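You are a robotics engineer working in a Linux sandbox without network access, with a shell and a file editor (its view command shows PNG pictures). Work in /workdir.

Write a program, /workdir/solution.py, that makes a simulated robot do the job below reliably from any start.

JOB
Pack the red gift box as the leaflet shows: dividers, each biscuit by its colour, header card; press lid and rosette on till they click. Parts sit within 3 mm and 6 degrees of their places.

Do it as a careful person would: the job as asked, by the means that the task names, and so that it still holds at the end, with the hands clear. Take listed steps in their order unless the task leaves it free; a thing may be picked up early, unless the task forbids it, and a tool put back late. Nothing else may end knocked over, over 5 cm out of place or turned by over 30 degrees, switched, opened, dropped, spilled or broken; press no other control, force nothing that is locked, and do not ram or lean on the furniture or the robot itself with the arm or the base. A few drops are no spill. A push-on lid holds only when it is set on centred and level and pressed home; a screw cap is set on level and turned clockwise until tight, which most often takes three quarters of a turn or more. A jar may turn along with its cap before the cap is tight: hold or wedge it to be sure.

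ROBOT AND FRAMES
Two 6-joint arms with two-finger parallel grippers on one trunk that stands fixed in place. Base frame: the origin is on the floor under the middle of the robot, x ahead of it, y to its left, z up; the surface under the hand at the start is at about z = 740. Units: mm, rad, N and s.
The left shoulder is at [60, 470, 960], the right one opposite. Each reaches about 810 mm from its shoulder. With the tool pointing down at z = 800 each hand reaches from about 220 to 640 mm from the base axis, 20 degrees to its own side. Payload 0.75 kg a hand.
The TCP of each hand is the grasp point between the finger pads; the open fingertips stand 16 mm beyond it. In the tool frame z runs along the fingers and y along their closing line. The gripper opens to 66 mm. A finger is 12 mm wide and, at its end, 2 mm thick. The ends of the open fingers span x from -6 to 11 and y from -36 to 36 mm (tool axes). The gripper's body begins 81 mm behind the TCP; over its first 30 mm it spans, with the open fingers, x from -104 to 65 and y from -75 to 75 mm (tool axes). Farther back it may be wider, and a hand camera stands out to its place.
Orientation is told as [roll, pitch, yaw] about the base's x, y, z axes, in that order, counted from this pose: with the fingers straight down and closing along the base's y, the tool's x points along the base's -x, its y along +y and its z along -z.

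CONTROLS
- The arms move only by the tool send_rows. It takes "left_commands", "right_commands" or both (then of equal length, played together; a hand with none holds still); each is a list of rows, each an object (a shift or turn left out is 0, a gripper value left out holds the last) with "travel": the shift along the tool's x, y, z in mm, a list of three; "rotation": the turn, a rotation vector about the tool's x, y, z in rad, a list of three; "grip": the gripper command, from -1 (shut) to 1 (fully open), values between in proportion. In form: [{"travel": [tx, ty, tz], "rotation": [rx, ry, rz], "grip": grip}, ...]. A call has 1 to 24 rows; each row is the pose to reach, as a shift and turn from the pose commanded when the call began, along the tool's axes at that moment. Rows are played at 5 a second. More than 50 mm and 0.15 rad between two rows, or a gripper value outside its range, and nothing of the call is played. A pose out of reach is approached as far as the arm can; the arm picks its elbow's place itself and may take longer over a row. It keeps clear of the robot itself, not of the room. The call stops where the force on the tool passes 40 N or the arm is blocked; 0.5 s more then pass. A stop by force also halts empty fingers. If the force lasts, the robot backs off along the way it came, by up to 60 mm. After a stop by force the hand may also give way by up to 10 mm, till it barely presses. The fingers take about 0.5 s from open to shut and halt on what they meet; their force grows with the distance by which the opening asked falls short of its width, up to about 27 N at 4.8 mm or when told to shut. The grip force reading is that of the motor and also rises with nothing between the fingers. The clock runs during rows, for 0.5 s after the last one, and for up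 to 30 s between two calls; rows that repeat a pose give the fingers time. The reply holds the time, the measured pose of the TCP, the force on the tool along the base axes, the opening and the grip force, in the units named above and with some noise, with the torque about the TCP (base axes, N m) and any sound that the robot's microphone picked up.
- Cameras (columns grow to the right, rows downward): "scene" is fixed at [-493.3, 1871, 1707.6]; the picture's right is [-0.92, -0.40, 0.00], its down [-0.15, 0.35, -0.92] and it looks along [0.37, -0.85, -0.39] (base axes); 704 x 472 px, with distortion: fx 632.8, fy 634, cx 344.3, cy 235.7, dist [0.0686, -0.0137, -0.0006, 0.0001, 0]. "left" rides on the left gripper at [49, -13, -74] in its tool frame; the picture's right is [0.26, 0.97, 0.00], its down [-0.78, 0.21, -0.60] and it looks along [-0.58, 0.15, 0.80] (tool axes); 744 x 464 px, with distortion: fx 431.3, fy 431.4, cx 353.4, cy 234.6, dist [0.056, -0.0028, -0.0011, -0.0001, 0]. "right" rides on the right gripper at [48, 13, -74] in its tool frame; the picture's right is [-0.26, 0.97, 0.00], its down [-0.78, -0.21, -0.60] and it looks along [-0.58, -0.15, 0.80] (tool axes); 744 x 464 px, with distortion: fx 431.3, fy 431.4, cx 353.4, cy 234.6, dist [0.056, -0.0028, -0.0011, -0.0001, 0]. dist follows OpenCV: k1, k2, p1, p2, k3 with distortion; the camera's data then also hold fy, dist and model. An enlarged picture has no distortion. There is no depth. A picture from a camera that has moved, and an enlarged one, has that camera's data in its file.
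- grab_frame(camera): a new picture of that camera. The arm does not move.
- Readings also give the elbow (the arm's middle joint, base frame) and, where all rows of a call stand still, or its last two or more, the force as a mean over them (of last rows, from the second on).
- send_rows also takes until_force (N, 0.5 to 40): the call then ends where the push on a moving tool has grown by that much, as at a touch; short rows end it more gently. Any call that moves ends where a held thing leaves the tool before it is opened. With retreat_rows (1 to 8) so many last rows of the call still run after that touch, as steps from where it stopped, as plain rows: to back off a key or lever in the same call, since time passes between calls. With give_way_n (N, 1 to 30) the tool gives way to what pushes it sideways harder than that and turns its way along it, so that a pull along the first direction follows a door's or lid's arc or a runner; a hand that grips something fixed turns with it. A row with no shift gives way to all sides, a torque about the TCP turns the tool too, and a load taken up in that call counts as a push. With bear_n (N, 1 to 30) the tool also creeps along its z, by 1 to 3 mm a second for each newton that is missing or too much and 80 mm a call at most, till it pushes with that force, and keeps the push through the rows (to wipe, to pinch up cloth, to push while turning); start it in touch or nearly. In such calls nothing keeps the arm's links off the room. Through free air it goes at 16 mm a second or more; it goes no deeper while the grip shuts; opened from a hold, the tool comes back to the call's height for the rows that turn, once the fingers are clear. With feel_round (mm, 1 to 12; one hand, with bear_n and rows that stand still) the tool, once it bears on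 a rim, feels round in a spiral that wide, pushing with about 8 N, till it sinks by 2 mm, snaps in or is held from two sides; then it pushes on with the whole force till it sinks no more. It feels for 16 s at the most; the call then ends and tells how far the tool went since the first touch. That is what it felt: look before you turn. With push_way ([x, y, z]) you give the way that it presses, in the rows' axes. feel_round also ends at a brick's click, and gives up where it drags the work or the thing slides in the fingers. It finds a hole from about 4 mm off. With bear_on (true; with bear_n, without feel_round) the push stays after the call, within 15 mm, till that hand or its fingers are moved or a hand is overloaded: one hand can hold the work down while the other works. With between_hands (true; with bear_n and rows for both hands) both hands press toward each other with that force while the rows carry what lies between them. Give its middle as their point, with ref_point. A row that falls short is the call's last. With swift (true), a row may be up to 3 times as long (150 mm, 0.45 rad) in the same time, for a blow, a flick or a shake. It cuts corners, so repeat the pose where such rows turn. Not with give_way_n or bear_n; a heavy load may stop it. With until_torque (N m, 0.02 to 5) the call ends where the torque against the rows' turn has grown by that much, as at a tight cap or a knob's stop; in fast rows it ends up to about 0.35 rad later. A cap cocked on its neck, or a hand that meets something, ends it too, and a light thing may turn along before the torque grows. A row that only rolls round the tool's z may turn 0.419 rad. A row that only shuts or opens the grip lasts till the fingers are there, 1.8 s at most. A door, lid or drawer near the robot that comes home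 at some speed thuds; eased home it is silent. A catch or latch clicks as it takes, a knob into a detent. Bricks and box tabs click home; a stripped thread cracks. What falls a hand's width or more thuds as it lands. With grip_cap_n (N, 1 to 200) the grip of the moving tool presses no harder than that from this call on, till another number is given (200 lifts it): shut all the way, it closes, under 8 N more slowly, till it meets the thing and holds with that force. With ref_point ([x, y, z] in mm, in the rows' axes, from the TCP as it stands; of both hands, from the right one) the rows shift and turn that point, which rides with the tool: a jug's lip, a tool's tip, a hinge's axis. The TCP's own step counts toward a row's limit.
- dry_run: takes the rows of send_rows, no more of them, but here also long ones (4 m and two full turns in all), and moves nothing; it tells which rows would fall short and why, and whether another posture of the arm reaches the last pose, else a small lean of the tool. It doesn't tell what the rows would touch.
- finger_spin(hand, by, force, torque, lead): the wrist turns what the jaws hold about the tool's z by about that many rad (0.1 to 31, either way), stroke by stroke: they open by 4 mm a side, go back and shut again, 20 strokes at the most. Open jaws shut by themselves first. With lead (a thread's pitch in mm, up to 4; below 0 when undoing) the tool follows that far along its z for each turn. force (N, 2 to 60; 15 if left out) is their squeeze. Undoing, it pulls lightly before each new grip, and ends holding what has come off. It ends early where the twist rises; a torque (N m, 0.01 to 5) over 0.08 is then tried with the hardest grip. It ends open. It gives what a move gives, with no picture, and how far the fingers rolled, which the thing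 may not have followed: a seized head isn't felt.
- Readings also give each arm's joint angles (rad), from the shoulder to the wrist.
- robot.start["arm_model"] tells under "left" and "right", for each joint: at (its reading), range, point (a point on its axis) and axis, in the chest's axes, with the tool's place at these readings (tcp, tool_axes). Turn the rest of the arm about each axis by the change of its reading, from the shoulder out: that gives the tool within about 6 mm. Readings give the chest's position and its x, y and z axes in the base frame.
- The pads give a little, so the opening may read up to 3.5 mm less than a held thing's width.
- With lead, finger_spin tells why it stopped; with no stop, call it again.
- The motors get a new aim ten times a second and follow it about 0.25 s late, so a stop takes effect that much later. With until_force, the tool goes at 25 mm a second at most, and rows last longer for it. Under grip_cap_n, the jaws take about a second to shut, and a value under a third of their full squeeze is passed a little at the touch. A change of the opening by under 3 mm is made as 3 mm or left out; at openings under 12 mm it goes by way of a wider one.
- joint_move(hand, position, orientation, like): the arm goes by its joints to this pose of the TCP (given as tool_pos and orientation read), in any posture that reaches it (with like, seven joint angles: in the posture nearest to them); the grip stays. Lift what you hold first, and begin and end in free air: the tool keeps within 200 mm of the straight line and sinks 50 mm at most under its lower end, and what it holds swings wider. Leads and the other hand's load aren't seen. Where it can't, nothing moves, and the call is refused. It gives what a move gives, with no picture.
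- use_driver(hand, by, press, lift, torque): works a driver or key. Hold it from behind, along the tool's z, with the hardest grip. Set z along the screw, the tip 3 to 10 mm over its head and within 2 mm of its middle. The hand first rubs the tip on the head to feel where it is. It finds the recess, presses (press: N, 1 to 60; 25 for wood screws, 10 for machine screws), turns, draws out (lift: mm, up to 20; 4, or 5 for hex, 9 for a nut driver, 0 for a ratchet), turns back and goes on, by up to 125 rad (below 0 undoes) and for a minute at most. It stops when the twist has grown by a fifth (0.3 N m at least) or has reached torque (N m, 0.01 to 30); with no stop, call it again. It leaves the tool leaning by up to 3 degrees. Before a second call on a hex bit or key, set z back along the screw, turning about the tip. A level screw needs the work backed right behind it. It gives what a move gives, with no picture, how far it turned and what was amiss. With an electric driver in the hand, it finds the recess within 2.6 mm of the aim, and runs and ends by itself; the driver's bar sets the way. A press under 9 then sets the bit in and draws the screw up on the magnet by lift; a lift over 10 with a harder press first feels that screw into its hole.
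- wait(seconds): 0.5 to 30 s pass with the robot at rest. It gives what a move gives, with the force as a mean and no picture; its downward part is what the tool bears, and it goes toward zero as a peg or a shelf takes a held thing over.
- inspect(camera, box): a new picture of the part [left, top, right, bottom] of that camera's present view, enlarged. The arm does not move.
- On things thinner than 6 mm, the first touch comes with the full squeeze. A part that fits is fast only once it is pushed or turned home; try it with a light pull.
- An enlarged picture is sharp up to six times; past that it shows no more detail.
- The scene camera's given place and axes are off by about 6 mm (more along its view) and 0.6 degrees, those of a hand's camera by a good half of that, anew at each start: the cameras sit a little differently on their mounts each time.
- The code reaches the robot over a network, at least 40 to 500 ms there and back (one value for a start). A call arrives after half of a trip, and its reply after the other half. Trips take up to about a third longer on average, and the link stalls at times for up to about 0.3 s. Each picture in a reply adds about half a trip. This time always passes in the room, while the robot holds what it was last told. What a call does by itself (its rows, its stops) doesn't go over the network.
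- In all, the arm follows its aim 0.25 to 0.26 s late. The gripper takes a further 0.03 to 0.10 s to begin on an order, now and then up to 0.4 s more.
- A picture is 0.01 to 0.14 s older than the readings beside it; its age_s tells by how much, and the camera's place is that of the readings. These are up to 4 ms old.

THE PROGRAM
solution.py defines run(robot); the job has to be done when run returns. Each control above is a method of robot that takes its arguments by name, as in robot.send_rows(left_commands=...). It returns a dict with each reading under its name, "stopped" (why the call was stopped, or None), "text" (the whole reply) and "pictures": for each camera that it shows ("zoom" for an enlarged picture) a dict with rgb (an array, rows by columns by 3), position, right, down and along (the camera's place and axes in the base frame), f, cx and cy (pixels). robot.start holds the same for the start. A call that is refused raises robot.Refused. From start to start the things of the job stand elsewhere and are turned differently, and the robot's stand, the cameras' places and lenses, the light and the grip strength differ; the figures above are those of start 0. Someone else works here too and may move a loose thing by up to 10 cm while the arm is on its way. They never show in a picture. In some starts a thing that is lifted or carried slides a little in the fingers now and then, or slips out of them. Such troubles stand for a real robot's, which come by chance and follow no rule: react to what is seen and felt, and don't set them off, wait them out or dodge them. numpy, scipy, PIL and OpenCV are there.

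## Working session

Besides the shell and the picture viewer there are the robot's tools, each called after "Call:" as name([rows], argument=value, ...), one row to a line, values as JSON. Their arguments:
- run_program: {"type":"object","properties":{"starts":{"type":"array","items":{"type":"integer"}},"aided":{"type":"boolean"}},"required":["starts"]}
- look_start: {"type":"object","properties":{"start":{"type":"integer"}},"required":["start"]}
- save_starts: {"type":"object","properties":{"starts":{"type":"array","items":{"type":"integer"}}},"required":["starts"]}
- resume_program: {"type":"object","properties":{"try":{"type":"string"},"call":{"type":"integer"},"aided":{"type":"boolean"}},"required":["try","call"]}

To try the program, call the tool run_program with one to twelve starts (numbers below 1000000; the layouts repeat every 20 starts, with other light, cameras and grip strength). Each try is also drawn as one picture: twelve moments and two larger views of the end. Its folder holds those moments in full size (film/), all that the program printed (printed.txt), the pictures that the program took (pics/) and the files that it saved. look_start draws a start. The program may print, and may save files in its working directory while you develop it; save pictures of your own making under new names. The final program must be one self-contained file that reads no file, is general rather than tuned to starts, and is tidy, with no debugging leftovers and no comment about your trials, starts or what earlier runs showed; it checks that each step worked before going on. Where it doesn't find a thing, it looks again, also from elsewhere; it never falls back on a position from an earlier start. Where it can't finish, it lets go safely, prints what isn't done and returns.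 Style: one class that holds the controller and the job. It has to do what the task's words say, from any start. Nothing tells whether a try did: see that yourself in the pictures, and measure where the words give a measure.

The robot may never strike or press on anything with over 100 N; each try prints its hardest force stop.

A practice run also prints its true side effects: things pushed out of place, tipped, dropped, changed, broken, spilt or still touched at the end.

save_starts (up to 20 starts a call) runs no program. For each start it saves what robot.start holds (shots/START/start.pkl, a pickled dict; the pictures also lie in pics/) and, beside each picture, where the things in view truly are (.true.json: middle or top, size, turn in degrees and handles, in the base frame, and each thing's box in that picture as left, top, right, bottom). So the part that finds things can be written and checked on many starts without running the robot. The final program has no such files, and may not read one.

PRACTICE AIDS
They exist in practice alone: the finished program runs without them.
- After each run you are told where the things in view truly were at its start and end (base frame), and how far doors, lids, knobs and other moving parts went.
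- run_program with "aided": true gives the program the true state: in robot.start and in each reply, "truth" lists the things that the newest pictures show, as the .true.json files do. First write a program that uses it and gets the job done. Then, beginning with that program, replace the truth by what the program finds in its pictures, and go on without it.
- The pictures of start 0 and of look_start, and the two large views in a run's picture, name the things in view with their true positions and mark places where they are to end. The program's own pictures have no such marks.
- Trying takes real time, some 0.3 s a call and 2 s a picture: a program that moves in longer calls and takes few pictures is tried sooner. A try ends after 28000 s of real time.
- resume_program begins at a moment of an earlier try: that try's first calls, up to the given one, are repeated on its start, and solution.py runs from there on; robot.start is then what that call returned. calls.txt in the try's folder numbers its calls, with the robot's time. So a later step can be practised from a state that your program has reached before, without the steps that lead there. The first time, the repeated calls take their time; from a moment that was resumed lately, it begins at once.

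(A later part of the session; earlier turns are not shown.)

```bash
cd /workdir && cat src/job1.py
```

```text
# ---------------------------------------------------------------- the controller and the job

ARM_DOUBT = np.r_[0.015, 0.008, 0.01, 0.04, 0.04, 0.04, 8, 8, 4, 2.5, 2.5, 5, [0.005] * 3]
FLEX = np.r_[[0.7] * 3, [0.0025] * 3]
READING = np.r_[[0.25] * 3, [0.0007] * 3]
BOX_STATE, THING_STATE = slice(42, 45), slice(45, 51)
TIPS = pose((4.0, 0.0, 16.0))
FULL_OPENING = 66.0
HOVER = 45.0
LIFTS = (30, 0), (30, 20), (60, 0), (60, 30), (100, 0), (100, 50), (60, 100), (150, 80), (120, 200), (200, 200)
SURVEY = (-145, 60, 0), (-165, 230, 0), (-100, 320, 0.6), (-165, 400, 0), (-85, 520, 0), (95, 470, 0), (75, 240, 0)
SLIPS = sorted((np.array([along, 0, out, 0, pitch, 0]) for along in (0, 14, -14, 28, -28) for out in (0, 8)
                for pitch in (0, 0.15, -0.15, 0.3, -0.3)), key=lambda slip: np.abs(slip) @ (1, 0, 2, 0, 90, 0))[1:]
PIVOTS = [np.array([0, 0, 0, 0, pitch, 0]) for pitch in (0.07, -0.07, 0.15, -0.15)]
CORNERS = np.array(list(itertools.product((1, -1), repeat=3)))


class GiftBoxPacker:
    """Packs the gift box. Poses are true ones in the base frame, unless they are called read."""

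    def __init__(self, robot):
        self.robot = robot
        self.left, self.right = self.arms = make_arm(robot.start, "left", 0), make_arm(robot.start, "right", 21)
        self.state = np.zeros(51)
        self.doubt = np.diag(np.r_[ARM_DOUBT, FLEX, ARM_DOUBT, FLEX, 25, 25, 0.08, np.ones(6)] ** 2)
        self.box_guess = self.leaflet = self.focus = None
        self.steps, self.things, self.album, self.failures, self.lost = leaflet_steps(), [], [], [], []
        self.surveys = self.clicks = 0
        self.take(robot.start)

    # ------------------------------------------------------------ readings and belief

    def take(self, reply):
        """Notes a reply's readings. What was known of an arm's flex fades as the arm moves on."""
        for arm in self.arms:
            joints = backward(arm, read_pose(reply, arm.name))
            moved = 0.0 if arm.joints is None else np.sum(np.abs(joints - arm.joints))
            if moved > 0.004:
                kept = np.exp(-moved)
                self.state[arm.flex] *= kept
                self.doubt[arm.flex] *= kept
                self.doubt[:, arm.flex] *= kept
                self.doubt[arm.flex, arm.flex] += np.diag((1 - kept ** 2) * FLEX ** 2 + READING ** 2)
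            arm.joints, arm.gap = joints, reply[arm.name + "_finger_gap"]
        sounds = reply.get("text", "").partition("heard:")[2]
        self.clicks += "snap" in sounds or "click" in sounds
        return reply

    def other(self, arm):
        return self.left if arm is self.right else self.right

    def tool(self, arm, joints=None, state=None):
        joints = arm.joints if joints is None else joints
        state = self.state if state is None else state
        return shifted(forward(arm, joints + state[arm.offsets]), state[arm.shift]) @ twist(state[arm.flex])

    def mount(self, arm, state=None):
        return arm.mount @ twist((self.state if state is None else state)[arm.mounting])

    def box(self, state=None):
        x, y, yaw = (self.state if state is None else state)[BOX_STATE]
        return self.box_guess @ pose((x, y, 0), about(Z, yaw))

    def joints_for(self, arm, tool, spare=0.0):
        """The readings at which the tool truly has this pose, spare rad or more within the joints' limits; or None."""
        read = shifted(tool @ inverse(twist(self.state[arm.flex])), -self.state[arm.shift])
        joints = backward(arm, read, WRIST_REACH - 100 * spare)
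        if joints is None:
            return None
        joints = joints - self.state[arm.offsets]
        within = np.all(np.abs(joints - arm.limits.mean(1)) < np.ptp(arm.limits, axis=1) / 2 - 0.01 - spare)
        return joints if within and joints[4] > 0.12 + spare and abs(joints[3]) < 2.1 - spare else None

    # ------------------------------------------------------------ moving

    def synchronise(self, arm):
        """Makes the commanded pose known, by commanding one outright. For free air only."""
        aim = forward(arm, arm.joints + sag(arm, arm.joints))
        angles = Rotation.from_matrix(aim[:3, :3] @ DOWN).as_euler("xyz")
        self.take(self.robot.joint_move(hand=arm.name, position=aim[:3, 3].tolist(), orientation=angles.tolist()))
        arm.aim, arm.stopped = aim, False

    def play(self, arm, commands, **options):
        """Sends joint commands as rows. Tells whether they all ran."""
        aims = [arm.aim]
        for aim in (forward(arm, command) for command in commands):
            last, step = aims[-1], difference(aim, aims[-1])
            count = int(max(np.linalg.norm(step[:3]) / 48, np.linalg.norm(step[3:]) / 0.14)) + 1
            aims += [blend(last, aim, (i + 1) / count) for i in range(count)]
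        for first in range(1, len(aims), 24):
            batch = aims[first:first + 24]
            steps = [inverse(arm.aim) @ aim for aim in batch]
            rows = [{"travel": step[:3, 3].tolist(), "rotation": turn_vector(step).tolist()} for step in steps]
            reply = self.take(self.robot.send_rows(**{arm.name + "_commands": rows}, **options))
            if reply["stopped"] or "out of reach" in reply["text"]:
                arm.aim, arm.stopped = forward(arm, arm.joints + sag(arm, arm.joints)), True
                return False
            arm.aim = batch[-1]
        return True

    def follow(self, arm, waypoints, pace=30.0, free=True):
        """Moves through joint angles, pace mm a row. Each command leads its joint by the joint's friction."""
        path = [arm.joints]
        for goal in waypoints:
            change = jacobian(arm, (path[-1] + goal) / 2) @ (goal - path[-1])
            count = max(1.1 * np.linalg.norm(change[:3]) / pace, 1.15 * np.linalg.norm(change[3:]) / 0.11,
                        np.max(np.abs(goal - path[-1])) / 0.11)
            path += list(np.linspace(path[-1], goal, int(count) + 2)[1:])
        path.insert(-1, 0.2 * path[-2] + 0.8 * path[-1]) if len(path) > 2 else None
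        commands, way, since = [], np.zeros(6), path[0].copy()
        for before, joints in zip(path, path[1:]):
            now = np.where(np.abs(joints - before) > 1e-4, np.sign(joints - before), way)
            since, way = np.where(now != way, before, since), now
            run = np.abs(joints - since)
            lead = np.where(way > 0, *arm.lead) * np.where(run < 5e-4, 0, 0.8 + 0.2 * np.minimum(run / 0.01, 1))
            commands.append(joints + sag(arm, joints) + lead)
        goal = path[-1]
        if not self.play(arm, commands + [commands[-1]] * 2 + [goal + sag(arm, goal) + arm.lead.mean(0)]):
            return False
        if free:
            change = np.clip(0.3 * (goal - arm.joints), -0.002, 0.002) * (run > 0.002)
            arm.lead += change * np.array([way > 0, way < 0])
        return True

    def slide(self, arm, goal, pace=15.0, free=True, rocking=(0, 0, 0)):
        """Moves the tool along a straight line. On the way the wrist may rock the fingertips to and fro by a shift."""
        start = self.tool(arm)
        count = int(np.linalg.norm(difference(goal, start) * (1, 1, 1, 150, 150, 150)) / pace) + 1
        tools = [blend(start, goal, (i + 1) / count) for i in range(count)]
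        if np.any(rocking):
            wrist, swing = pose(-arm.hand * Z), np.cross(Z, rocking @ goal[:3, :3]) / arm.hand
            tools = [tool @ wrist @ pose(axes=turn((-1) ** i * swing)) @ inverse(wrist)
                     for i, tool in enumerate(tools + [goal] * 2) for _ in range(2)] + [goal]
        path = [self.joints_for(arm, tool) for tool in tools]
        if path[-1] is None:
            raise RuntimeError(f"the {arm.name} arm cannot reach along its way")
        return self.follow(arm, [joints for joints in path if joints is not None], 15.0 if np.any(rocking) else 1.2 * pace, free)

    def settle(self, arm, goal, side=0.5, height=1.5, yaw=0.004, tilt=0.015, free=True):
        """Corrects the tool's pose till it is within these bounds, sparing the joints that stick the most."""
        bounds = np.array([side, side, height, tilt, tilt, yaw])
        for _ in range(7):
            error = difference(goal, self.tool(arm)) / bounds
            if np.max(np.abs(error)) < 1:
                return True
            slopes = jacobian(arm, arm.joints) / bounds[:, None]
            for used in ([0, 3, 4, 5], [0, 1, 3, 4, 5], [0, 1, 2, 3, 4, 5]):
                step, part = np.zeros(6), slopes[:, used]
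                step[used] = np.linalg.solve(part.T @ part + np.eye(len(used)) / 0.04 ** 2, part.T @ error)
                if np.max(np.abs(error - slopes @ step)) < 0.6:
                    break
            if not self.follow(arm, [arm.joints + step], 10.0, free):
                return False
        return np.max(np.abs(difference(goal, self.tool(arm)) / bounds)) < 2

    def withdraw(self, arm, height=HOVER):
        """Takes the hand straight up, also from a touch after which its commanded pose is not known."""
        if not arm.stopped:
            goal = shifted(self.tool(arm), height * Z)
            if self.joints_for(arm, goal) is not None and self.slide(arm, goal, 10.0, free=False):
                return
        rows = [{"travel": (rise * self.tool(arm)[2, :3]).tolist()} for rise in np.linspace(0, height + 8, 7)[1:]]
        self.take(self.robot.send_rows(**{arm.name + "_commands": rows}))
        self.synchronise(arm)

    def set_opening(self, arm, gap, **options):
        grip = float(np.clip(2 * gap / FULL_OPENING - 1, -1, 1))
        self.take(self.robot.send_rows(**{arm.name + "_commands": [{"grip": grip}]}, **options))

    # ------------------------------------------------------------ keeping clear

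    def walls(self):
        """Blocks round the box's walls and its pocket for the card."""
        box, (half_x, half_y), wall, height = self.box(), BOX.half, BOX.wall / 2, BOX.height
        return [*(block(box, (wall, half_y, height), (side * (half_x - wall), 0, 0)) for side in (1, -1)),
                *(block(box, (half_x, wall, height), (0, side * (half_y - wall), 0)) for side in (1, -1)),
                block(box, (9, 41, BOX.pocket_top), (half_x + 9, 0, 0))]

    def obstacles(self, without=None):
        """Blocks round the table and all that is known to stand on it."""
        blocks = [block(pose(), (2000, 2000, 100), (0, 0, TABLE - 100))]
        blocks += [block(arm.base, (75, 75, 100), (0, 0, -50)) for arm in self.arms]
        blocks.append(block(self.left.base, (215, 620, 30), (-80, -470, -155)))
        if self.box_guess is not None:
            blocks += self.walls()
            if self.leaflet is None:
                blocks.append(block(self.box() @ pose((105, 0, 0), about(Y, LEAFLET.lean)), (60, 340, 200), (60, 0, 150)))
            else:
                blocks.append(block(self.leaflet, (60, LEAFLET.half_width + 8, 200), (57, 0, 150)))
        for thing in self.things:
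            if thing is not without and thing.arm is None:
                frame, half = self.where(thing), thing.kind.half
                blocks += [block(frame, (*half[:2], 4), (0, 0, -4)), block(frame, (9, 9, KNOB))] if thing.kind is LID \
                    else [block(frame, half)]
        return blocks

    def body(self, arm):
        """Points on the hand and on what it holds, in the tool's frame."""
        if arm.held is None:
            return hand_points(arm.gap)
        x, y, z = arm.held.kind.half
        rim = [wire((x, y, level), (x, -y, level), (-x, -y, level), (-x, y, level), (x, y, level)) for level in (z, -z)]
        return np.vstack([hand_points(arm.gap), carry(TIPS @ arm.held.pose, np.vstack(rim))])

    def apart(self, arm, joints, body):
        """How much room the other arm leaves at these joint angles."""
        other = self.other(arm)
        theirs = arm_points(other, other.joints)
        return min(cdist(arm_points(arm, joints), theirs).min() - 70,
                   cdist(carry(self.tool(arm, joints), body), theirs).min() - 35)

    def room(self, arm, joints, body, blocks):
        return min(self.apart(arm, joints, body), clearance(carry(self.tool(arm, joints), body), blocks))

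    def route(self, arm, goal):
        """Joint angles to pass on the way to the goal, so that the hand keeps clear; or None."""
        body, blocks = self.body(arm), [*self.obstacles(), block(pose(), (2000, 2000, 15), (0, 0, TABLE))]
        ends = [arm.joints, goal]
        rooms = [room - 0.3 * abs(room) - 2 for room in (self.room(arm, joints, body, blocks) for joints in ends)]
        places = [self.tool(arm, joints)[:3, 3] for joints in ends]

        @functools.cache
        def clear(first, second, margin):
            first, second = np.array(first), np.array(second)
            for joints in np.linspace(first, second, int(np.max(np.abs(second - first) * (1, 1, 1, .4, .4, .25)) / 0.03) + 2):
                place = self.tool(arm, joints)[:3, 3]
                needed = min(room + (margin - 10) / 75 * np.linalg.norm(place - end) for room, end in zip(rooms, places))
                if self.room(arm, joints, body, blocks) < min(margin, needed):
                    return False
            return True

        def lifted(joints):
            tool = self.tool(arm, joints)
            inward = unit((arm.base[:3, 3] - tool[:3, 3]) * (1, 1, 0))
            vias = (self.joints_for(arm, shifted(tool, rise * Z + back * inward), SPARE / 2) for rise, back in LIFTS)
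            return [(0, tuple(joints)), *((np.hypot(*lift), tuple(via)) for lift, via in zip(LIFTS, vias) if via is not None)]

        pairs = sorted(itertools.product(*map(lifted, ends)), key=lambda pair: pair[0][0] + pair[1][0])
        for margin, ((_, first), (_, last)) in itertools.product((25.0, 12.0), pairs):
            way = list(dict.fromkeys([tuple(arm.joints), first, last, tuple(goal)]))
            if all(clear(*leg, margin) for leg in zip(way, way[1:])):
                return np.array(way[1:] or way)
        return None

    def go(self, arm, tool):
        """Takes the tool to a pose through free air."""
        if arm.stopped:
            self.synchronise(arm)
        goal = self.joints_for(arm, tool)
        if goal is None:
            raise RuntimeError(f"the {arm.name} arm cannot reach its goal")
        way = self.route(arm, goal) if self.apart(arm, goal, self.body(arm)) > 10 else None
        if way is None:
            self.park(self.other(arm))
            way = self.route(arm, goal)
        if way is None:
            raise RuntimeError(f"the {arm.name} arm finds no clear way")
        arm.parked = False
        if not self.follow(arm, way, 25.0 if arm.held else 32.0):
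            raise RuntimeError(f"the {arm.name} arm met something on its way")

    def park(self, arm):
        if not arm.parked:
            arm.parked = True
            self.go(arm, pose((340, arm.side * 420, TABLE + 220), hand_axes(0.0)))
            arm.parked = True

    # ------------------------------------------------------------ looking

    def snap(self, arm, points=None):
        """A picture of the hand's camera; with points, enlarged on them."""
        height, width = arm.lens.rgb.shape[:2]
        frame = np.array([0, 0, width, height])
        if points is not None:
            pixels = project(arm.lens, carry(inverse(self.tool(arm) @ self.mount(arm)), points))
            low, high = (np.clip(bound, 0, frame[2:]) for bound in (pixels.min(0), pixels.max(0)))
            size = frame[2:] * np.clip(np.max((high - low + 30) / frame[2:]), 0.3, 1.0)
            corner = np.clip((low + high - size) / 2, 0, frame[2:] - size)
            frame = np.r_[corner, corner + size]
        reply = self.robot.inspect(camera=arm.name, box=[int(value) for value in frame])
        view = make_view(reply["pictures"]["zoom"], arm.balance)
        view.arm, view.joints, view.gap = arm, arm.joints, arm.gap
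        view.camera = self.tool(arm) @ self.mount(arm)
        return view

    def camera(self, view, state=None):
        return self.tool(view.arm, view.joints, state) @ self.mount(view.arm, state)

    def vantage(self, arm, target, distance, azimuth, slant, aside=0.45, alone=False):
        """A tool pose whose camera sees the target about this far away, towards this azimuth and this far off the vertical.

        The target appears aside of the fingers' direction by that angle. An arm that looks alone sends the other away.
        """
        body, blocks = self.body(arm), self.obstacles()
        eye = self.mount(arm)[:3, 3]
        options = itertools.product((0, 0.25, -0.25, 0.5, -0.5, 0.9, -0.9, 1.4, -1.4), (0, 0.15, -0.15, 0.3, -0.3, 0.5, 0.7),
                                    (1, 1.15, 1.35, 1.6))
        for swing, lean, scale in sorted(options, key=lambda o: o[0] ** 2 + 4 * o[1] ** 2 + 3 * (o[2] - 1) ** 2):
            axes = hand_axes(azimuth + swing, slant + lean - aside)
            ahead = eye * (1, 0, 1) + scale * distance * np.array([-np.sin(aside), 0, np.cos(aside)])
            tool = pose(target - axes @ ahead, axes)
            joints = self.joints_for(arm, tool, 1.5 * SPARE)
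            sight_line = np.linspace(carry(tool, eye), target, 16)[:-5]
            if joints is not None and (alone or self.apart(arm, joints, body) > 30) \
                    and clearance(carry(tool, body), blocks) > 30 and clearance(sight_line, blocks) > 20:
                return tool
        return None

    def bearing(self, arm, place):
        offset = np.asarray(place)[:2] - arm.base[:2, 3]
        return np.arctan2(offset[1], offset[0])

    def loosen_box(self):
        """The box has some play between its blocks, so a touch may move it."""
        self.doubt[BOX_STATE, BOX_STATE] += np.diag(np.square((1.0, 1.0, 0.006)))

    def adopt(self, result):
        self.state, self.doubt = result.values, result.doubt
        thing, change = self.focus, twist(self.state[THING_STATE])
        if thing is not None:
            thing.pose = change @ thing.pose if thing.arm else thing.pose @ change
        self.state[THING_STATE] = 0

    # ------------------------------------------------------------ calibration

    def calibrate_camera(self, arm):
        """Finds the camera's place on the hand from the fingers, and its colour cast from the table."""
        views = []
        for gap in (36.0, FULL_OPENING):
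            self.set_opening(arm, gap)
            views.append(self.snap(arm))
        result = fit(lambda state: [(view, finger_outline(view.gap), inverse(self.mount(arm, state))) for view in views],
                     self.state, self.doubt, (12, 8, 5, 3, 1.5, 0.7))
        if result.hits[:, 0].min() < 45:
            return False
        self.adopt(result)
        self.doubt[arm.mounting, arm.mounting] += np.diag(np.r_[[0.15] * 3, [0.002] * 3] ** 2)
        arm.balance = arm.balance * white_balance(views[-1].rgb)
        return True

    def sight_box(self, view, reaches):
        """Corrects the belief by the box's outline in a picture. Tells whether it was seen."""
        result = fit(lambda state: [(view, box_outline, inverse(self.camera(view, state)) @ self.box(state))],
                     self.state, self.doubt, reaches)
        seen = result.hits[0, 0] > max(50, 0.45 * result.expected[0, 0]) and result.strain < 60
        if seen:
            self.adopt(result)
            view.camera = self.camera(view)
        return seen

    def find_box(self):
        """Looks where the first pictures show most red, then from place to place, till the box's outline fits."""
        views = [make_view(picture) for picture in self.robot.start["pictures"].values()]
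        for view in views:
            view.camera = view.read
        arm = self.right
        for place in (spot_box(views)[0][:2, 3], (450, -100), (450, 100), (450, -300), (600, 0), (300, 0)):
            for _ in range(2):
                tool = self.vantage(arm, np.r_[place, TABLE + 30], 340, 0.4, 0.5)
                if tool is None:
                    break
                self.go(arm, tool)
                view = self.snap(arm)
                self.box_guess, score = spot_box([view])
                if score > 0.45 and self.sight_box(view, (20, 12, 8, 4, 2, 1)):
                    return
                place, self.box_guess = self.box_guess[:2, 3], None
                if score < 0.1:
                    break
        raise RuntimeError("the box was not found")

    def calibrate_arm(self, arm):
        """Finds the errors of the arm's readings by looking at the box from several sides."""
        middle = carry(self.box(), (0, 0, 30))
        seen = 0
        for swing, slant, distance in ((0, 0.5, 320), (0.9, 0.4, 270), (-0.9, 0.4, 270), (-0.4, 0.9, 260), (0.4, 0.3, 220),
                                       (0.4, 0.8, 300), (-0.5, 0.5, 320), (0, 0.6, 260)):
            tool = self.vantage(arm, middle, distance, self.bearing(arm, middle) - arm.side * swing, slant)
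            if tool is not None:
                self.go(arm, tool)
                view = self.snap(arm)
                self.album.append(view)
                seen += self.sight_box(view, (25, 16, 10, 6, 3, 1.5, 1) if seen < 3 else (8, 4, 2, 1))
            if seen == 5:
                return
        if seen < 3:
            raise RuntimeError(f"the {arm.name} arm could not be calibrated")

    def prepare(self):
        for arm in self.arms:
            self.synchronise(arm)
        for arm in self.arms:
            self.park(arm)
            for yaw in (0.6, -0.6, 1.2, None):
                if self.calibrate_camera(arm):
                    break
                if yaw is None:
                    raise RuntimeError(f"the {arm.name} camera does not show its fingers")
                self.go(arm, pose((380, arm.side * 300, TABLE + 200), hand_axes(yaw, -0.2)))
        self.find_box()
        for arm in (self.right, self.left):
            self.calibrate_arm(arm)
            self.park(arm)
        for view in self.album:
            view.camera = self.camera(view)
        self.leaflet = spot_leaflet(self.album, self.box())
```

```bash
cd /workdir && cat src/job2.py
```

```text
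    # ------------------------------------------------------------ finding the parts

    def where(self, thing, state=None):
        """A thing's pose. That of a held one is kept relative to the fingertips, that of a packed one to the box."""
        state = self.state if state is None else state
        change = twist(state[THING_STATE]) if thing is self.focus else np.eye(4)
        if thing.arm:
            return self.tool(thing.arm, state=state) @ TIPS @ change @ thing.pose
        return (self.box(state) if thing.packed else np.eye(4)) @ thing.pose @ change

    def attend(self, thing, spread):
        """Takes a thing's pose into the belief, with this doubt about it."""
        self.focus = thing
        self.doubt[THING_STATE] = self.doubt[:, THING_STATE] = 0
        self.doubt[THING_STATE, THING_STATE] = np.diag(np.square(spread))

    def attend_held(self, thing, share=1.0):
        """Attends to a part that hangs freely in the fingers: they centre it, and lay a flat one into their plane."""
        normal = thing.pose[:3, 0]
        align = turn(np.cross(normal, Y) * np.sign(normal[1]) * (thing.kind in FLAT))
        thing.pose = pose(thing.pose[:3, 3] * (1, 0, 1), align @ thing.pose[:3, :3])
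        self.attend(thing, np.multiply(thing.kind.gripped, (share, 1, share, 1, share, 1)))

    def outline(self, thing):
        """A thing's outline, without what walls and dividers hide and without yellow before yellow."""
        frame, walls = self.where(thing), self.walls()
        dividers = [block(self.where(other), np.add(other.kind.half, 2.0)) for other in self.things
                    if other is not thing and other.kind in DIVIDERS]

        def visible(eye):
            edges = thing.kind.outline(thing, eye)
            rays = carry(frame, eye), carry(frame, np.vstack([edge.points for edge in edges]))
            hidden = crossed(*rays, walls, -3.0) | crossed(*rays, dividers, 200.0 if thing.kind in DIVIDERS else -3.0)
            for edge, part in zip(edges, np.split(hidden, np.cumsum([len(edge.points) for edge in edges]))):
                thin(edge, ~part)
            return edges
        return visible

    def sight(self, thing, views, reaches, guesses=()):
        """Corrects the belief by the outlines of a thing, the box and its fittings. Tells whether the thing was seen.

        The guesses are changes of the thing's pose that are tried where it is not seen as expected.
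        """
        shown = [thing] + [other for other in self.things if other is not thing and other.packed and other.kind is not BISCUIT]

        def layout(state):
            frames = [self.where(other, state) for other in shown] + [self.box(state)]
            cameras = [inverse(self.camera(view, state)) for view in views]
            return [(view, outline, into @ frame) for outline, frame in zip(outlines, frames) for view, into in zip(views, cameras)]

        for guess in (np.zeros(6), *guesses):
            self.state[THING_STATE] = guess
            outlines = [self.outline(other) for other in shown] + [box_outline]
            result = fit(layout, self.state, self.doubt, reaches)
            hits, expected = result.hits[:len(views)].sum(0), result.expected[:len(views)].sum(0)
            if hits[0] >= max(15, 0.45 * expected[0]) and np.all(hits >= 0.35 * expected - 1.5) and result.strain < 70:
                self.adopt(result)
                return True
        self.state[THING_STATE] = 0
        return False

    def overlook(self, arm, place, swing=0.0):
        """A picture from high over a place on the table, or None."""
        tool = self.vantage(arm, np.r_[place[:2], TABLE + 20], 340, self.bearing(arm, place) + swing, 0.3)
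        if tool is None or self.route(arm, self.joints_for(arm, tool)) is None:
            return None
        self.go(arm, tool)
        view = self.snap(arm)
        self.sight_box(view, (5, 2.5, 1))
        return view

    def spot(self, kind, views, area):
        """Things of a kind that lie loose in an area: on the table, but neither in the box nor on the leaflet."""
        taken = [block(self.box(), (*BOX.half, 100)), block(self.leaflet, (150, LEAFLET.half_width, 300), (140, 0, 0))]
        return [Record(kind=kind, colour=colour, pose=pose((*frame[:2, 3], TABLE + kind.rest), frame[:3, :3]),
                       arm=None, lodged=False, packed=False)
                for frame, colour in kind.spot(views, area, kind)
                if clearance(frame[:3, 3][None], taken) > 8 and frame[0, 3] > self.box()[0, 3] - WORKPLACE[0]]

    def note(self, views, area):
        """Notes the loose parts that these pictures show, in place of what was known to lie there."""
        views, found = [view for view in views if view is not None], []
        wanted = [kind for kind in KINDS if any(step.kind is kind and step.thing is None for step in self.steps)]
        kept = [thing for thing in self.things if thing.packed or thing.arm]
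        loose = [thing for thing in self.things if not (thing.packed or thing.arm)]
        for thing in [*(thing for kind in wanted if views for thing in self.spot(kind, views, area)), *loose]:
            if clearance(thing.pose[None, :3, 3], [block(other.pose, other.kind.half) for other in found]) > 12:
                found.append(thing)
        self.things, self.focus = kept + found, None

    def survey(self):
        """Looks over the whole table, each time from other sides."""
        swing, views, depth = (0.0, 0.35, -0.35, 0.7, -0.7)[self.surveys % 5], [], self.box()[0, 3]
        self.surveys += 1
        for arm in self.arms:
            self.park(self.other(arm))
            self.set_opening(arm, FULL_OPENING, grip_cap_n=200)
            for x, y, inward in SURVEY:
                views.append(self.overlook(arm, (depth + x, arm.side * y), swing - arm.side * inward))
        self.note(views, ((depth, 0), WORKPLACE))

    def candidates(self, step):
        return [thing for thing in self.things if thing.kind is step.kind and thing.colour == step.colour
                and not any(thing is other.thing for other in self.steps)]

    def all_found(self):
        return all(len(self.candidates(step)) >= sum(other.kind is step.kind and other.colour == step.colour for other in self.steps)
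                   for step in self.steps)

    def lose(self, thing):
        """Forgets a thing that is not where it was believed to be; it will be looked for round there."""
        self.things, self.focus = [other for other in self.things if other is not thing], None
        self.lost.append(thing.pose[:2, 3])

    def search(self):
        while self.lost:
            place = self.lost.pop()
            arm = self.left if place[1] > 0 else self.right
            self.set_opening(arm, FULL_OPENING, grip_cap_n=200)
            self.note([self.overlook(arm, place, swing) for swing in (0.7, 0.0, -0.7)], (place, (220, 220)))
```

```bash
cd /workdir && cat src/job3.py
```

```text
    # ------------------------------------------------------------ planning

    def effort(self, arm, tips, opening, blocks):
        """What speaks against working with the fingertips at this pose; infinite without reach or room."""
        tool = tips @ inverse(TIPS)
        low, high = (self.joints_for(arm, shifted(tool, rise * Z), SPARE) for rise in (0, HOVER))
        if low is None or high is None:
            return np.inf
        room = clearance(carry(tool, hand_points(opening)), blocks)
        if room < 1.5:
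            return np.inf
        stretch = 0.3 / (low[2] - arm.bend) ** 2 + 0.05 / (arm.limits[1, 1] - low[1])
        return (low[5] / 2.5) ** 2 + low[3] ** 2 + stretch + 3 / room

    def plan(self, thing, source, target):
        """The easiest way for one arm to take a thing from one pose to another, or None."""
        kind, blocks, plans = thing.kind, self.obstacles(thing), []
        packing = self.over_box(target)
        ends = ((target, kind.set if packing else kind.taken, kind.parting, 29.0 * (packing and kind is BISCUIT)),
                (source, kind.taken, kind.opening, 0.0))
        for arm, (grasp, cost) in itertools.product(self.arms, kind.grasps):
            frames = []
            cost += sum(2 + 3 * (arm is failed.arm and grasp is failed.grasp) for failed in self.failures
                        if np.linalg.norm((failed.source - source)[:3, 3]) < 20)
            for frame, yaws, opening, rise in ends:
                options = [frame @ pose(axes=about(Z, yaw)) for yaw in yaws]
                efforts = [self.effort(arm, shifted(option, rise * Z) @ grasp, opening, blocks) for option in options]
                cost += min(efforts)
                if cost == np.inf:
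                    break
                frames.append(options[np.argmin(efforts)])
            else:
                place = inverse(self.box()) @ frames[0]
                plans.append(Record(cost=cost, arm=arm, thing=thing, grasp=grasp, source=frames[1], place=place))
        return min(plans, key=lambda plan: plan.cost, default=None)

    def over_box(self, frame):
        return np.all(np.abs(carry(inverse(self.box()), frame[:3, 3])[:2]) < np.add(BOX.half, (20, 0)))

    # ------------------------------------------------------------ watching a part

    def corners(self, thing, frame=None):
        return carry(self.where(thing) if frame is None else frame, CORNERS * thing.kind.half)

    def observe(self, arm, kind, frame):
        """Turns the other hand's camera on a part that will have this pose; on a face, if the part is flat."""
        other, place = self.other(arm), carry(frame, (0 if kind is LID else 25) * Z)
        facing = place - other.base[:3, 3]
        if kind in FLAT:
            facing = frame[:3, 0] * np.sign(frame[:3, 0] @ facing)
        azimuth = np.arctan2(facing[1], facing[0]) + (0.0, 0.3, -0.3)[len(self.failures) % 3]
        tool = self.vantage(other, place, 280 if kind is LID else 220, azimuth, 0.9, 0.33)
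        if tool is None:
            raise RuntimeError(f"the {other.name} hand finds no place to watch from")
        if np.max(np.abs(difference(tool, self.tool(other)) * (1, 1, 1, 200, 200, 200))) > (60 if kind is BISCUIT else 35):
            self.go(other, tool)

    def watch(self, thing, reaches, guesses=()):
        """Measures a thing at the box with both hands' cameras."""
        box = carry(self.box(), CORNERS * (*BOX.half, 0) + BOX.height * Z)
        points = np.vstack([box, self.corners(thing)])
        return self.sight(thing, [self.snap(arm, points) for arm in self.arms], reaches, guesses)

    def miss(self, thing, place):
        """Shift and turn of a thing from a place in the box's frame, in that place's axes."""
        return six_of(inverse(self.box() @ place) @ self.where(thing))

    def height(self, thing, place):
        """How far the highest corner of a thing stands over its place."""
        return np.max(self.corners(thing)[:, 2] - self.corners(thing, self.box() @ place)[:, 2])

    # ------------------------------------------------------------ taking and setting

    def pick(self, plan):
        arm, thing, kind = plan.arm, plan.thing, plan.thing.kind
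        thing.pose, thing.lodged, thing.packed = plan.source, thing.packed, False

        def goal(rise=0.0):
            return shifted(self.where(thing) @ plan.grasp @ inverse(TIPS), rise * Z)

        self.set_opening(arm, FULL_OPENING, grip_cap_n=200)
        self.go(arm, goal(HOVER))
        if kind is CARD:
            self.observe(arm, kind, self.where(thing))
        self.attend(thing, kind.loose)
        if not self.sight(thing, [self.snap(each) for each in (self.arms if kind is CARD else [arm])], (12, 7, 3, 1.5, 1)):
            self.lose(thing)
            raise RuntimeError(f"the {kind.name} is not where it was")
        self.set_opening(arm, kind.opening)
        above = kind.half[2] - plan.grasp[2, 3] + 4
        self.slide(arm, goal(above))
        self.settle(arm, goal(above), 1.0, 2.5, 0.015)
        for lower in (0.0, 3.5):
            thing.pose = shifted(thing.pose, -lower * Z)
            self.slide(arm, goal(), 8.0)
            self.settle(arm, goal(), 0.6, 1.2, 0.008)
            self.set_opening(arm, 0.0, grip_cap_n=kind.squeeze)
            if kind is not BISCUIT or lower or arm.gap > BISCUIT_GAP:
                break
            self.set_opening(arm, kind.opening)
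        held = inverse(self.tool(arm) @ TIPS) @ self.where(thing)
        thing.pose, thing.arm, thing.lodged, arm.held = pose(held[:3, 3] * (1, 0, 1), plan.grasp[:3, :3].T), arm, False, thing
        self.check_grip(arm)
        self.withdraw(arm)
        self.check_grip(arm)

    def check_grip(self, arm):
        thing = arm.held
        if not max(thing.kind.width - 7, 0.5) < arm.gap < thing.kind.width + 4:
            self.release(arm, thing.kind.opening)
            self.lose(thing)
            raise RuntimeError(f"the {thing.kind.name} is not between the fingers")

    def release(self, arm, opening):
        thing = arm.held
        thing.pose, thing.arm, arm.held = self.where(thing), None, None
        self.set_opening(arm, opening)

    def goal(self, arm, place, rise=0.0):
        """The tool's pose at which the held part stands this high over a place in the box's frame."""
        return shifted(self.box() @ place @ inverse(TIPS @ arm.held.pose), rise * Z)

    def set_down(self, arm, place):
        """Sets the held part down outside the box."""
        thing = arm.held
        self.go(arm, self.goal(arm, place, HOVER))
        self.slide(arm, self.goal(arm, place, 25))
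        self.settle(arm, self.goal(arm, place, 25), 1.0, 3.0, 0.01)
        self.check_grip(arm)
        self.slide(arm, self.goal(arm, place), 8.0, free=False)
        self.release(arm, thing.kind.opening)
        self.withdraw(arm)
        thing.pose = self.box() @ place
        thing.pose[2, 3] = TABLE + thing.kind.rest

    def measure_held(self, arm):
        """Finds how the part lies in the fingers, also where it has slid."""
        thing = arm.held
        thing.lodged = False
        self.check_grip(arm)
        self.attend_held(thing)
        if not self.watch(thing, (10, 6, 3, 1.5, 0.8), SLIPS if thing.kind in FLAT else ()):
            raise RuntimeError(f"the {thing.kind.name} is not seen in the hand")

    def line_up(self, arm, place):
        """Brings the held part to just over the mouth that it has to enter."""
        rise = arm.held.kind.entry + 3
        self.measure_held(arm)
        self.slide(arm, self.goal(arm, place, rise), 6.0)
        self.settle(arm, self.goal(arm, place, rise), 1.0, 2.5, 0.008)
        self.attend_held(arm.held, 0.5)
        self.watch(arm.held, (4, 2, 1, 0.7))
        self.settle(arm, self.goal(arm, place, rise), 0.5, 2.5, 0.004)

    def sinks(self, arm, place, stage):
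        """Lowers the held part by one stage, and once more with wider rocking if need be. Tells whether it went in."""
        thing, (rise, limit, *rocking) = arm.held, stage
        goal, thing.lodged = self.goal(arm, place, rise), rise <= 0
        for push in (1, 2):
            shift = (self.box() @ place)[:3, :2] @ rocking * push
            if not self.slide(arm, shifted(goal, -3 * (push - 1) * Z), 1.5 if any(rocking) else 2.5, False, shift):
                return False
            self.loosen_box()
            self.attend(thing, (1, 0.3, 1.5, 0.006, 0.04, 0.006))
            seen = self.watch(thing, (8, 4, 2, 1), PIVOTS)
            if not seen or np.any(np.abs(self.miss(thing, shifted(place, max(rise, 0) * Z))) > thing.kind.astray):
                return False
            if self.height(thing, place) < limit:
                return True
        return False

    def leave(self, arm, thing, place):
        """Takes the hand off a part that it has let go, and makes sure that the part sits in its place."""
        self.withdraw(arm)
        thing.pose, thing.packed = place, True
        self.loosen_box()
        self.set_opening(arm, FULL_OPENING, grip_cap_n=200)
        self.attend(thing, thing.kind.seated)
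        if not (self.watch(thing, (6, 3, 1.5, 0.8)) or self.examine(thing)):
            self.lose(thing)
            raise RuntimeError(f"the {thing.kind.name} is not seen in its place")

    def examine(self, thing):
        """Measures a packed thing from above, with one hand after the other. Tells whether it was seen."""
        views, place = [], self.where(thing)[:3, 3]
        for arm in self.arms:
            self.set_opening(arm, FULL_OPENING, grip_cap_n=200)
            tool = self.vantage(arm, place, 230, self.bearing(arm, place), 0.35, 0.35, alone=True)
            if tool is not None:
                self.go(arm, tool)
                views.append(self.snap(arm))
                self.attend(thing, thing.kind.seated)
                self.sight(thing, views[-1:], (6, 3, 1.5, 0.8))
        self.attend(thing, thing.kind.seated)
        return bool(views) and self.sight(thing, views, (6, 3, 1.5, 0.8))

    def insert(self, arm, place):
        """Sets a flat part into its slot. A card that is brought in leaning is stood up once its foot is in."""
        thing, kind = arm.held, arm.held.kind
        leaning = place[2, 2] < 0.999
        self.go(arm, self.goal(arm, place, HOVER))
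        self.observe(arm, kind, self.box() @ place)
        for _ in range(5):
            self.line_up(arm, place)
            if all(self.sinks(arm, place, stage) for stage in (kind.stages[:1] if leaning else kind.stages)):
                break
            self.withdraw(arm, HOVER - self.miss(thing, place)[2])
            self.loosen_box()
        else:
            raise RuntimeError(f"the {kind.name} does not go in")
        if leaning:
            place = self.stand_up(arm, place)
        else:
            self.release(arm, kind.parting)
        self.leave(arm, thing, place)
        if self.height(thing, place) > 3 and self.examine(thing) and self.height(thing, place) > 3:
            raise RuntimeError(f"the {kind.name} stands too high")
        thing.pose, self.focus = place, None

    def stand_up(self, arm, leaning):
        """Lets go of the leaning card and pushes it upright with the near finger, so that it slides home."""
        lean = np.arcsin(-leaning[0, 2])
        upright = leaned(leaning, -lean)
        tips = inverse(self.box()) @ self.goal(arm, upright, CARD.stages[0][0]) @ TIPS
        self.release(arm, CARD.parting)
        for more in np.arange(0, 0.5, 0.05):
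            axes = about(Y, -lean - more) @ tips[:3, :3]
            goal = self.box() @ pose(tips[:3, 3] + (CARD.parting / 2 - 1) * X, axes) @ inverse(TIPS)
            if self.joints_for(arm, goal, SPARE) is not None:
                self.slide(arm, goal, 3.0, free=False)
                self.settle(arm, goal, 1.0, 3.0, 0.03, 0.03, free=False)
                break
        return upright

    def lower(self, arm, place):
        """Lets a biscuit down into its cell as far as the fingers have room, and lets it go."""
        thing, kind = arm.held, arm.held.kind
        self.go(arm, self.goal(arm, place, HOVER))
        self.observe(arm, kind, self.box() @ place)
        self.measure_held(arm)
        fingers, blocks = hand_points(kind.parting), self.obstacles()
        drop = next(rise for rise in range(40)
                    if rise == 39 or clearance(carry(self.goal(arm, place, rise - 1), fingers), blocks) > 1.5)
        self.slide(arm, self.goal(arm, place, kind.entry))
        self.settle(arm, self.goal(arm, place, kind.entry), 1.0, 3, 0.02, 0.03)
        self.attend_held(thing, 0.5)
        self.watch(thing, (4, 2, 1, 0.7))
        self.slide(arm, self.goal(arm, place, drop), 6.0)
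        self.settle(arm, self.goal(arm, place, drop), 0.5, 2.5, 0.03, 0.03, free=False)
        self.check_grip(arm)
        self.release(arm, kind.parting)
        self.leave(arm, thing, place)

    def press(self, arm):
        """Pushes straight down, harder and harder, till something clicks."""
        clicks, arm.stopped = self.clicks, True
        for force in (14, 20, 26, 31):
            if self.clicks == clicks:
                way = (-self.tool(arm)[2, :3]).tolist()
                self.take(self.robot.send_rows(**{arm.name + "_commands": [{}] * 10}, bear_n=force, push_way=way))

    def press_on(self, arm, place):
        """Sets the lid or the rosette on and presses it home."""
        thing, kind, clicks = arm.held, arm.held.kind, self.clicks
        self.go(arm, self.goal(arm, place, HOVER))
        self.observe(arm, kind, self.box() @ place)
        self.slide(arm, self.goal(arm, place, kind.entry + 10))
        for _ in range(5):
            self.line_up(arm, place)
            if self.sinks(arm, place, *kind.stages) and self.clicks == clicks:
                self.press(arm)
            if self.clicks > clicks:
                break
            self.withdraw(arm, kind.entry + 10)
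            self.loosen_box()
        else:
            raise RuntimeError(f"the {kind.name} does not click home")
        self.release(arm, kind.parting)
        self.leave(arm, thing, place)
        thing.pose, self.focus = place, None
```

```bash
cd /workdir && cat src/job4.py src/job5.py tmp/hooks.py tmp/full.py tmp/build.py tmp/rep.py
```

```text
    # ------------------------------------------------------------ the job

    def stopovers(self, step):
        """Poses at which a part can be set down and taken anew: a slot that is still empty, or a bare spot."""
        kind = step.kind
        if kind in FLAT:
            return [self.box() @ other.place for other in self.steps
                    if other.kind is kind and other.thing is None and other is not step]
        for arm in self.arms:
            self.set_opening(arm, FULL_OPENING, grip_cap_n=200)
        depth = self.box()[0, 3] - 125
        views = [self.overlook(arm, (depth, arm.side * 70)) for arm in self.arms]
        spots = bare_spots([view for view in views if view], ((depth + 30, 0), (130, 220)), kind.half[0] + 12)
        blocks = self.obstacles()[1:]
        return [pose((*spot[:2], TABLE + kind.half[2] + 2)) for spot in spots
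                if clearance(spot[None], blocks) > kind.half[0] + 15 and clearance(spot[None] + 70 * Z, blocks) > 45]

    def choose(self, step):
        """The easiest plan that takes a loose part to the step's place, or else to a stopover; or None."""
        def easiest(target, extra=0.0):
            plans = filter(None, (self.plan(thing, self.where(thing), target) for thing in things))
            return [(plan.cost + extra, plan) for plan in plans]

        things = self.candidates(step)
        things = [thing for thing in things if thing.packed and np.linalg.norm((thing.pose - step.place)[:3, 3]) < 24] or things
        options = easiest(self.box() @ step.place)
        for lean in CARD_LEANS if step.kind is CARD else ():
            options += easiest(self.box() @ leaned(step.place, lean), 2 + 10 * lean)
        if things and not options:
            for stopover in self.stopovers(step):
                second = self.plan(things[0], stopover, self.box() @ step.place)
                options += easiest(stopover, second.cost) if second else []
                if len(options) >= 10:
                    break
        return min(options, key=lambda option: option[0], default=(0, None))[1]

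    def deliver(self, arm, place):
        """Sets the held part at a place that is given in the box's frame."""
        kind = arm.held.kind
        if not self.over_box(self.box() @ place):
            self.set_down(arm, place)
        else:
            (self.insert if kind in FLAT else self.lower if kind is BISCUIT else self.press_on)(arm, place)

    def attempt(self, action, *arguments):
        """Tells whether the action went well."""
        try:
            action(*arguments)
            return True
        except (RuntimeError, self.robot.Refused) as trouble:
            print(f"Trouble: {trouble}")
            return False

    def carry_out(self, plan):
        """Tells whether the part got to the plan's place. One that cannot be set there is put back, unless it is flat."""
        arm = plan.arm
        if self.attempt(self.pick, plan) and self.attempt(self.deliver, arm, plan.place):
            return True
        for place in (plan.place, plan.place, plan.place if plan.thing.kind in FLAT else inverse(self.box()) @ plan.source):
            self.failures.append(plan)
            self.withdraw(arm, 20.0)
            if not (arm.held and self.attempt(self.check_grip, arm)):
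                return False
            if self.attempt(self.deliver, arm, place):
                return place is plan.place
        if arm.held:
            raise RuntimeError(f"the {arm.held.kind.name} could not be set down")
        return False

    def accomplish(self, step):
        for _ in range(10):
            self.search()
            plan = self.choose(step)
            if plan is None:
                self.survey()
            elif self.carry_out(plan) and np.linalg.norm((plan.place - step.place)[:3, 3]) < 15:
                step.thing = plan.thing
                return
        raise RuntimeError(f"no {step.kind.name} could be brought to its place")

    def pack(self):
        self.prepare()
        while self.surveys < 3 and not self.all_found():
            self.survey()
        for step in self.steps:
            self.accomplish(step)

    def let_go(self, arm):
        """Lowers what the hand holds till it touches, and opens the fingers."""
        rows = [{"travel": (-depth * self.tool(arm)[2, :3]).tolist()} for depth in np.linspace(5, 120, 24)]
        self.take(self.robot.send_rows(**{arm.name + "_commands": rows}, until_force=4))
        arm.stopped = True
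        self.release(arm, arm.held.kind.opening)
        self.withdraw(arm)

    def work(self):
        """Does the job as far as it can be done, and takes the hands clear."""
        self.attempt(self.pack)
        for arm in self.arms:
            if arm.held:
                self.attempt(self.let_go, arm)
            self.attempt(self.park, arm)
        undone = [" ".join(filter(None, (step.colour, step.kind.name))) for step in self.steps if step.thing is None]
        print("Not done: " + ", ".join(undone) if undone else "The box is packed.")


def run(robot):
    GiftBoxPacker(robot).work()


# ======== development hooks
import io, pickle, time, traceback, os, sys
np.set_printoptions(precision=2, suppress=True, linewidth=200)
DEV = Record(n=0, calls=0, views=[], job=None, t=0.0, truth=None, quiet=False)
_print = print
def print(*a, **k):
    if DEV.job is None: return _print(*a, **k)
    with open('dev.txt', 'a') as f: _print(*a, **k, file=f)
def draw(view, res=None):
    im = np.clip(view.rgb, 0, 255).astype(np.uint8)[:, :, ::-1].copy()
    for i, (v, outline, placed) in enumerate(res.items if res else []):
        if v is not view: continue
        for e in outline(inverse(placed)[:3, 3]):
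            for p in project(v, carry(placed, e.points)):
                if abs(p).max() < 3000: cv2.circle(im, tuple(int(a) for a in p * 8), 6, (255, 255, 0), -1, cv2.LINE_AA, 3)
        for p, e in zip(res.matches[i].pixels, res.errors[i]):
            cv2.circle(im, tuple(int(a) for a in p * 8), 9, (0, 255, 0) if abs(e) < 1.2 else (255, 0, 255), -1, cv2.LINE_AA, 3)
    return im[::-1, ::-1]
_fit = fit
def fit(*a, **k):
    r = _fit(*a, **k)
    vs = []
    for v, _, _ in r.items:
        if not any(v is w for w in vs): vs.append(v)
    f = sys._getframe(1); who = f.f_code.co_name + '<' + f.f_back.f_code.co_name
    if DEV.job is not None:
        for v in vs: cv2.imwrite('fit_%03d.jpg' % v.n, draw(v, r), [1, 85])
    DEV.fit = 'v%s %d/%d rest %d/%d s%.0f' % (getattr(vs[0], 'n', -1), r.hits[:len(vs),0].sum(), r.expected[:len(vs),0].sum(), r.hits[len(vs):,0].sum(), r.expected[len(vs):,0].sum(), r.strain) + ' %d%%' % (100*np.min((r.hits[:len(vs)].sum(0)+1.5)/(r.expected[:len(vs)].sum(0)+1e-3)))
    if not DEV.quiet and not who.startswith('sight<') and not who.endswith('overlook'): print('   fit', who, DEV.fit)
    return r
class Spy:
    def __init__(s, robot): s._r = robot; s.start = robot.start; s.Refused = robot.Refused
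    def __getattr__(s, name):
        def call(**k):
            r = getattr(s._r, name)(**k); DEV.calls += 1; DEV.t = r.get('t', DEV.t)
            if r.get('truth'): DEV.truth = r['truth']
            DEV.last = r
            if r.get('stopped') or any(w in r['text'].lower() for w in ('sound', 'click', 'thud', 'short', 'hear')): print('   call', DEV.calls, name, 'stopped:', r.get('stopped'), '|', ' '.join(l for l in r['text'].splitlines() if not l.startswith(('left_', 'right_', 'chest', 't:')))[:300])
            return r
        return call
_snap = GiftBoxPacker.snap
def snap(self, arm, *a, **k):
    v = _snap(self, arm, *a, **k); v.n = DEV.n; DEV.n += 1
    if DEV.job is not None:
        cv2.imwrite('view_%03d.png' % v.n, np.clip(v.rgb / arm.balance, 0, 255).round().astype(np.uint8)[:, :, ::-1])
        DEV.views.append(dict(n=v.n, arm=arm.name, joints=v.joints, gap=v.gap, focal=v.focal, centre=v.centre, balance=arm.balance, camera=v.camera,
                              call=DEV.calls, who=sys._getframe(1).f_code.co_name, truth=DEV.truth, state=dump(self)))
    return v
GiftBoxPacker.snap = snap
def wrap(name, after):
    f = getattr(GiftBoxPacker, name, None)
    if f is None: return
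    def g(self, *a, **k):
        c = DEV.calls; r = f(self, *a, **k)
        if DEV.job is not None: after(self, r, DEV.calls - c, *a, **k)
        return r
    setattr(GiftBoxPacker, name, g)
def six(d): return '[%.1f %.1f %.1f | %.1f %.1f %.1f]' % (*d[:3], *np.degrees(d[3:]))
def force(arm): return np.round(DEV.last.get(arm.name + '_ft_force', [0, 0, 0]), 0)
if 1: wrap('settle', lambda s, r, n, arm, goal, *a, **k: print('   settle', n, r, six(difference(s.tool(arm), goal))))
wrap('slide', lambda s, r, n, arm, goal, *a, **k: print('   slide', r, six(difference(s.tool(arm), goal)), force(arm), 'gap %.1f' % arm.gap, 'call', DEV.calls))
wrap('sight', lambda s, r, n, t, *a, **k: print('   sight', r, DEV.fit, 'in box', six(six_of(inverse(s.box()) @ s.where(t))), 'in hand ' + six(difference(t.pose, inverse(DEV.plan.grasp))) if t.arm and hasattr(DEV, 'plan') else ''))
_pick = GiftBoxPacker.pick
def pick(self, plan):
    DEV.plan = plan; g = plan.grasp
    print('PICK', plan.thing.kind.name, plan.thing.colour, plan.arm.name, 'cost %.1f' % plan.cost, 'at', plan.source[:2, 3], 'offset', g[1, 3], 'tilt %.2f' % np.arccos(-g[2, 2]), 'call', DEV.calls, 'view', DEV.n)
    return _pick(self, plan)
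GiftBoxPacker.pick = pick
def show(job):
    B = inverse(job.box())
    print('box', job.box()[:2, 3], 'leaflet', (B @ job.leaflet)[:2, 3], '%.0f' % np.degrees(yaw_of(B @ job.leaflet)))
    print(' '.join('%s(%.0f %.0f %.0f)' % (t.colour or t.kind.name[:5], *job.where(t)[:2, 3], np.degrees(yaw_of(job.where(t)))) for t in job.things))
def dump(job):
    d = {k: v for k, v in vars(job).items() if k not in ('robot', 'album')}
    lens = [(a.lens.rgb, a.lens.free) for a in job.arms]
    for a in job.arms: a.lens.rgb = a.lens.free = None
    try:
        f = io.BytesIO(); p = pickle.Pickler(f); p.persistent_id = lambda o: o.name if any(o is k for k in KINDS) else None
        p.dump(d); return f.getvalue()
    finally:
        for a, l in zip(job.arms, lens): a.lens.rgb, a.lens.free = l
def restore(job, blob):
    u = pickle.Unpickler(io.BytesIO(blob)); u.persistent_load = lambda n: [k for k in KINDS if k.name == n][0]
    job.clicks = 0; job.failures = []; job.lost = []; vars(job).update(u.load()); job.album = []
    old = getattr(job, 'steps', []); job.steps = leaflet_steps()
    for a, b in zip(old, job.steps):
        b.thing = getattr(a, 'thing', None)
        if getattr(a, 'done', False): b.thing = min((t for t in job.things if t.packed and t.kind is b.kind), key=lambda t: np.linalg.norm((t.pose - b.place)[:3, 3]))
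    for a in job.arms: a.lens.rgb = np.zeros((464, 744, 3), np.uint8)
wrap('note', lambda s, r, n, *a: show(s))
wrap('sinks', lambda s, r, n, arm, place, stage: print('   SINKS', stage[0], r, 'height %.1f' % s.height(arm.held, place)))
wrap('press', lambda s, r, n, arm: print('   PRESS', n, force(arm)))
wrap('leave', lambda s, r, n, arm, t, place: print('   LEFT', t.colour or t.kind.name, True, six(difference(t.pose, place)), true_miss(s, t, place)))
def steps(job, upto=99):
    for i, step in enumerate(job.steps[:upto]):
        if step.thing is None: job.accomplish(step); mark(job, 'step%d' % i)
MARKS = {}
def mark(job, name):
    MARKS[name] = (DEV.calls, dump(job)); print('== mark', name, 'call', DEV.calls, 't %.0f' % DEV.t, 'view', DEV.n, 'cpu %.0f' % time.process_time())
def dev_run(robot, body, resume=None):
    if resume:
        job = GiftBoxPacker.__new__(GiftBoxPacker); job.robot = Spy(robot)
        DEV.calls, blob = pickle.load(open('/workdir/runs/%s/log.pkl' % resume[0], 'rb'))[1][resume[1]]; restore(job, blob); DEV.job = job
    else: job = DEV.job = GiftBoxPacker(Spy(robot))
    try: body(job)
    except Exception as e: print(''.join('  %s:%d\n' % (f.name, f.lineno) for f in traceback.extract_tb(e.__traceback__)), repr(e)); _print('EXC', repr(e)[:150])
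    MARKS['end'] = (DEV.calls, dump(job))
    pickle.dump((DEV.views, MARKS), open('log.pkl', 'wb'))
    print('calls', DEV.calls, 'views', DEV.n, 'cpu %.0f' % time.process_time())

def true_box():
    T = DEV.truth or []
    T = T.get('things', T) if isinstance(T, dict) else T
    D = [t for t in T if 'divider' in t['name'] and abs(t['centre'][2] - 758) < 1.5]
    B = DEV.job.box(); E = []
    for t in D:
        p = carry(inverse(B), t['centre'])[:2]
        if np.abs(p).max() > 70: continue
        q = np.array([np.sign(p[0]) * 24, 0] if 'long' in t['name'] else [0, np.round(p[1] / 48) * 48]); E.append(p - q)
    return T, B, (np.mean(E, 0) if len(E) > 2 else None)
def true_miss(job, thing, place):
    T, B, e = true_box()
    C = [carry(inverse(B), t['centre']) - place[:3, 3] for t in T if thing.kind.name in t['name'] and 'centre' in t]
    if e is None or not C: return ''
    c = min(C, key=np.linalg.norm) - np.r_[e, 0]
    return 'TRUE [%.1f %.1f %.1f] %.1f' % (*c, np.linalg.norm(c))
_acc = GiftBoxPacker.accomplish
def accomplish(self, step):
    i = [s is step for s in self.steps].index(True)
    if i == 0 and 'surveyed' not in MARKS: mark(self, 'surveyed')
    if step.thing is None: _acc(self, step); mark(self, 'step%d' % i)
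GiftBoxPacker.accomplish = accomplish
def resumed(job):
    job.prepare = lambda: None
    job.all_found = lambda: True
    job.work()
def run(robot): dev_run(robot, lambda job: job.work())
import sys,glob
parts=['geo','vis','things','arm']+sorted(f[13:-3] for f in glob.glob('/workdir/src/job*.py'))
s=''.join(open(f'/workdir/src/{p}.py').read() for p in parts)
if len(sys.argv)>1:
    s+=open('/workdir/tmp/hooks.py').read()
    for f in sys.argv[1:]:
        s+='\n'+(open(f).read() if f.endswith('.py') else f)+'\n'
compile(s,'solution.py','exec')
open('/workdir/solution.py','w').write(s)
print(len(s.splitlines()),'lines')
import sys,glob,re
for pat in sys.argv[1:]:
  for d in sorted(glob.glob('/workdir/runs/%s*'%pat)):
    try: L=open(d+'/dev.txt').read().splitlines()
    except: continue
    print('##',d.split('/')[-1],L[-1]); o=[]; step=0
    for l in L:
        if l.startswith('== mark step'): step=int(l.split()[2][4:])+1
        if 'LEFT' in l:
            m=re.search(r'LEFT (\w+).*?(True|False) \[(.*?) \|(.*?)\](.*)',l); v=[float(x) for x in m[3].split()]; t=m[5].split()[-1] if m[5].strip() else ''
            o.append('%s%s%.1f%s'%(m[1][:2],':' if m[2]=='True' else '?',sum(x*x for x in v)**.5,'/'+t if t else ''))
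        elif 'SINKS' in l and 'False' in l: o.append('x')
        elif l.startswith(('Trouble','Not done')) or 'Error' in l or 'stopped:' in l and 'heard: snap' not in l: o.append('\n  <%d %s>'%(step,l.strip()[:130]))
        elif l.startswith('box'): o.append('S')
    print(' '.join(o))
```

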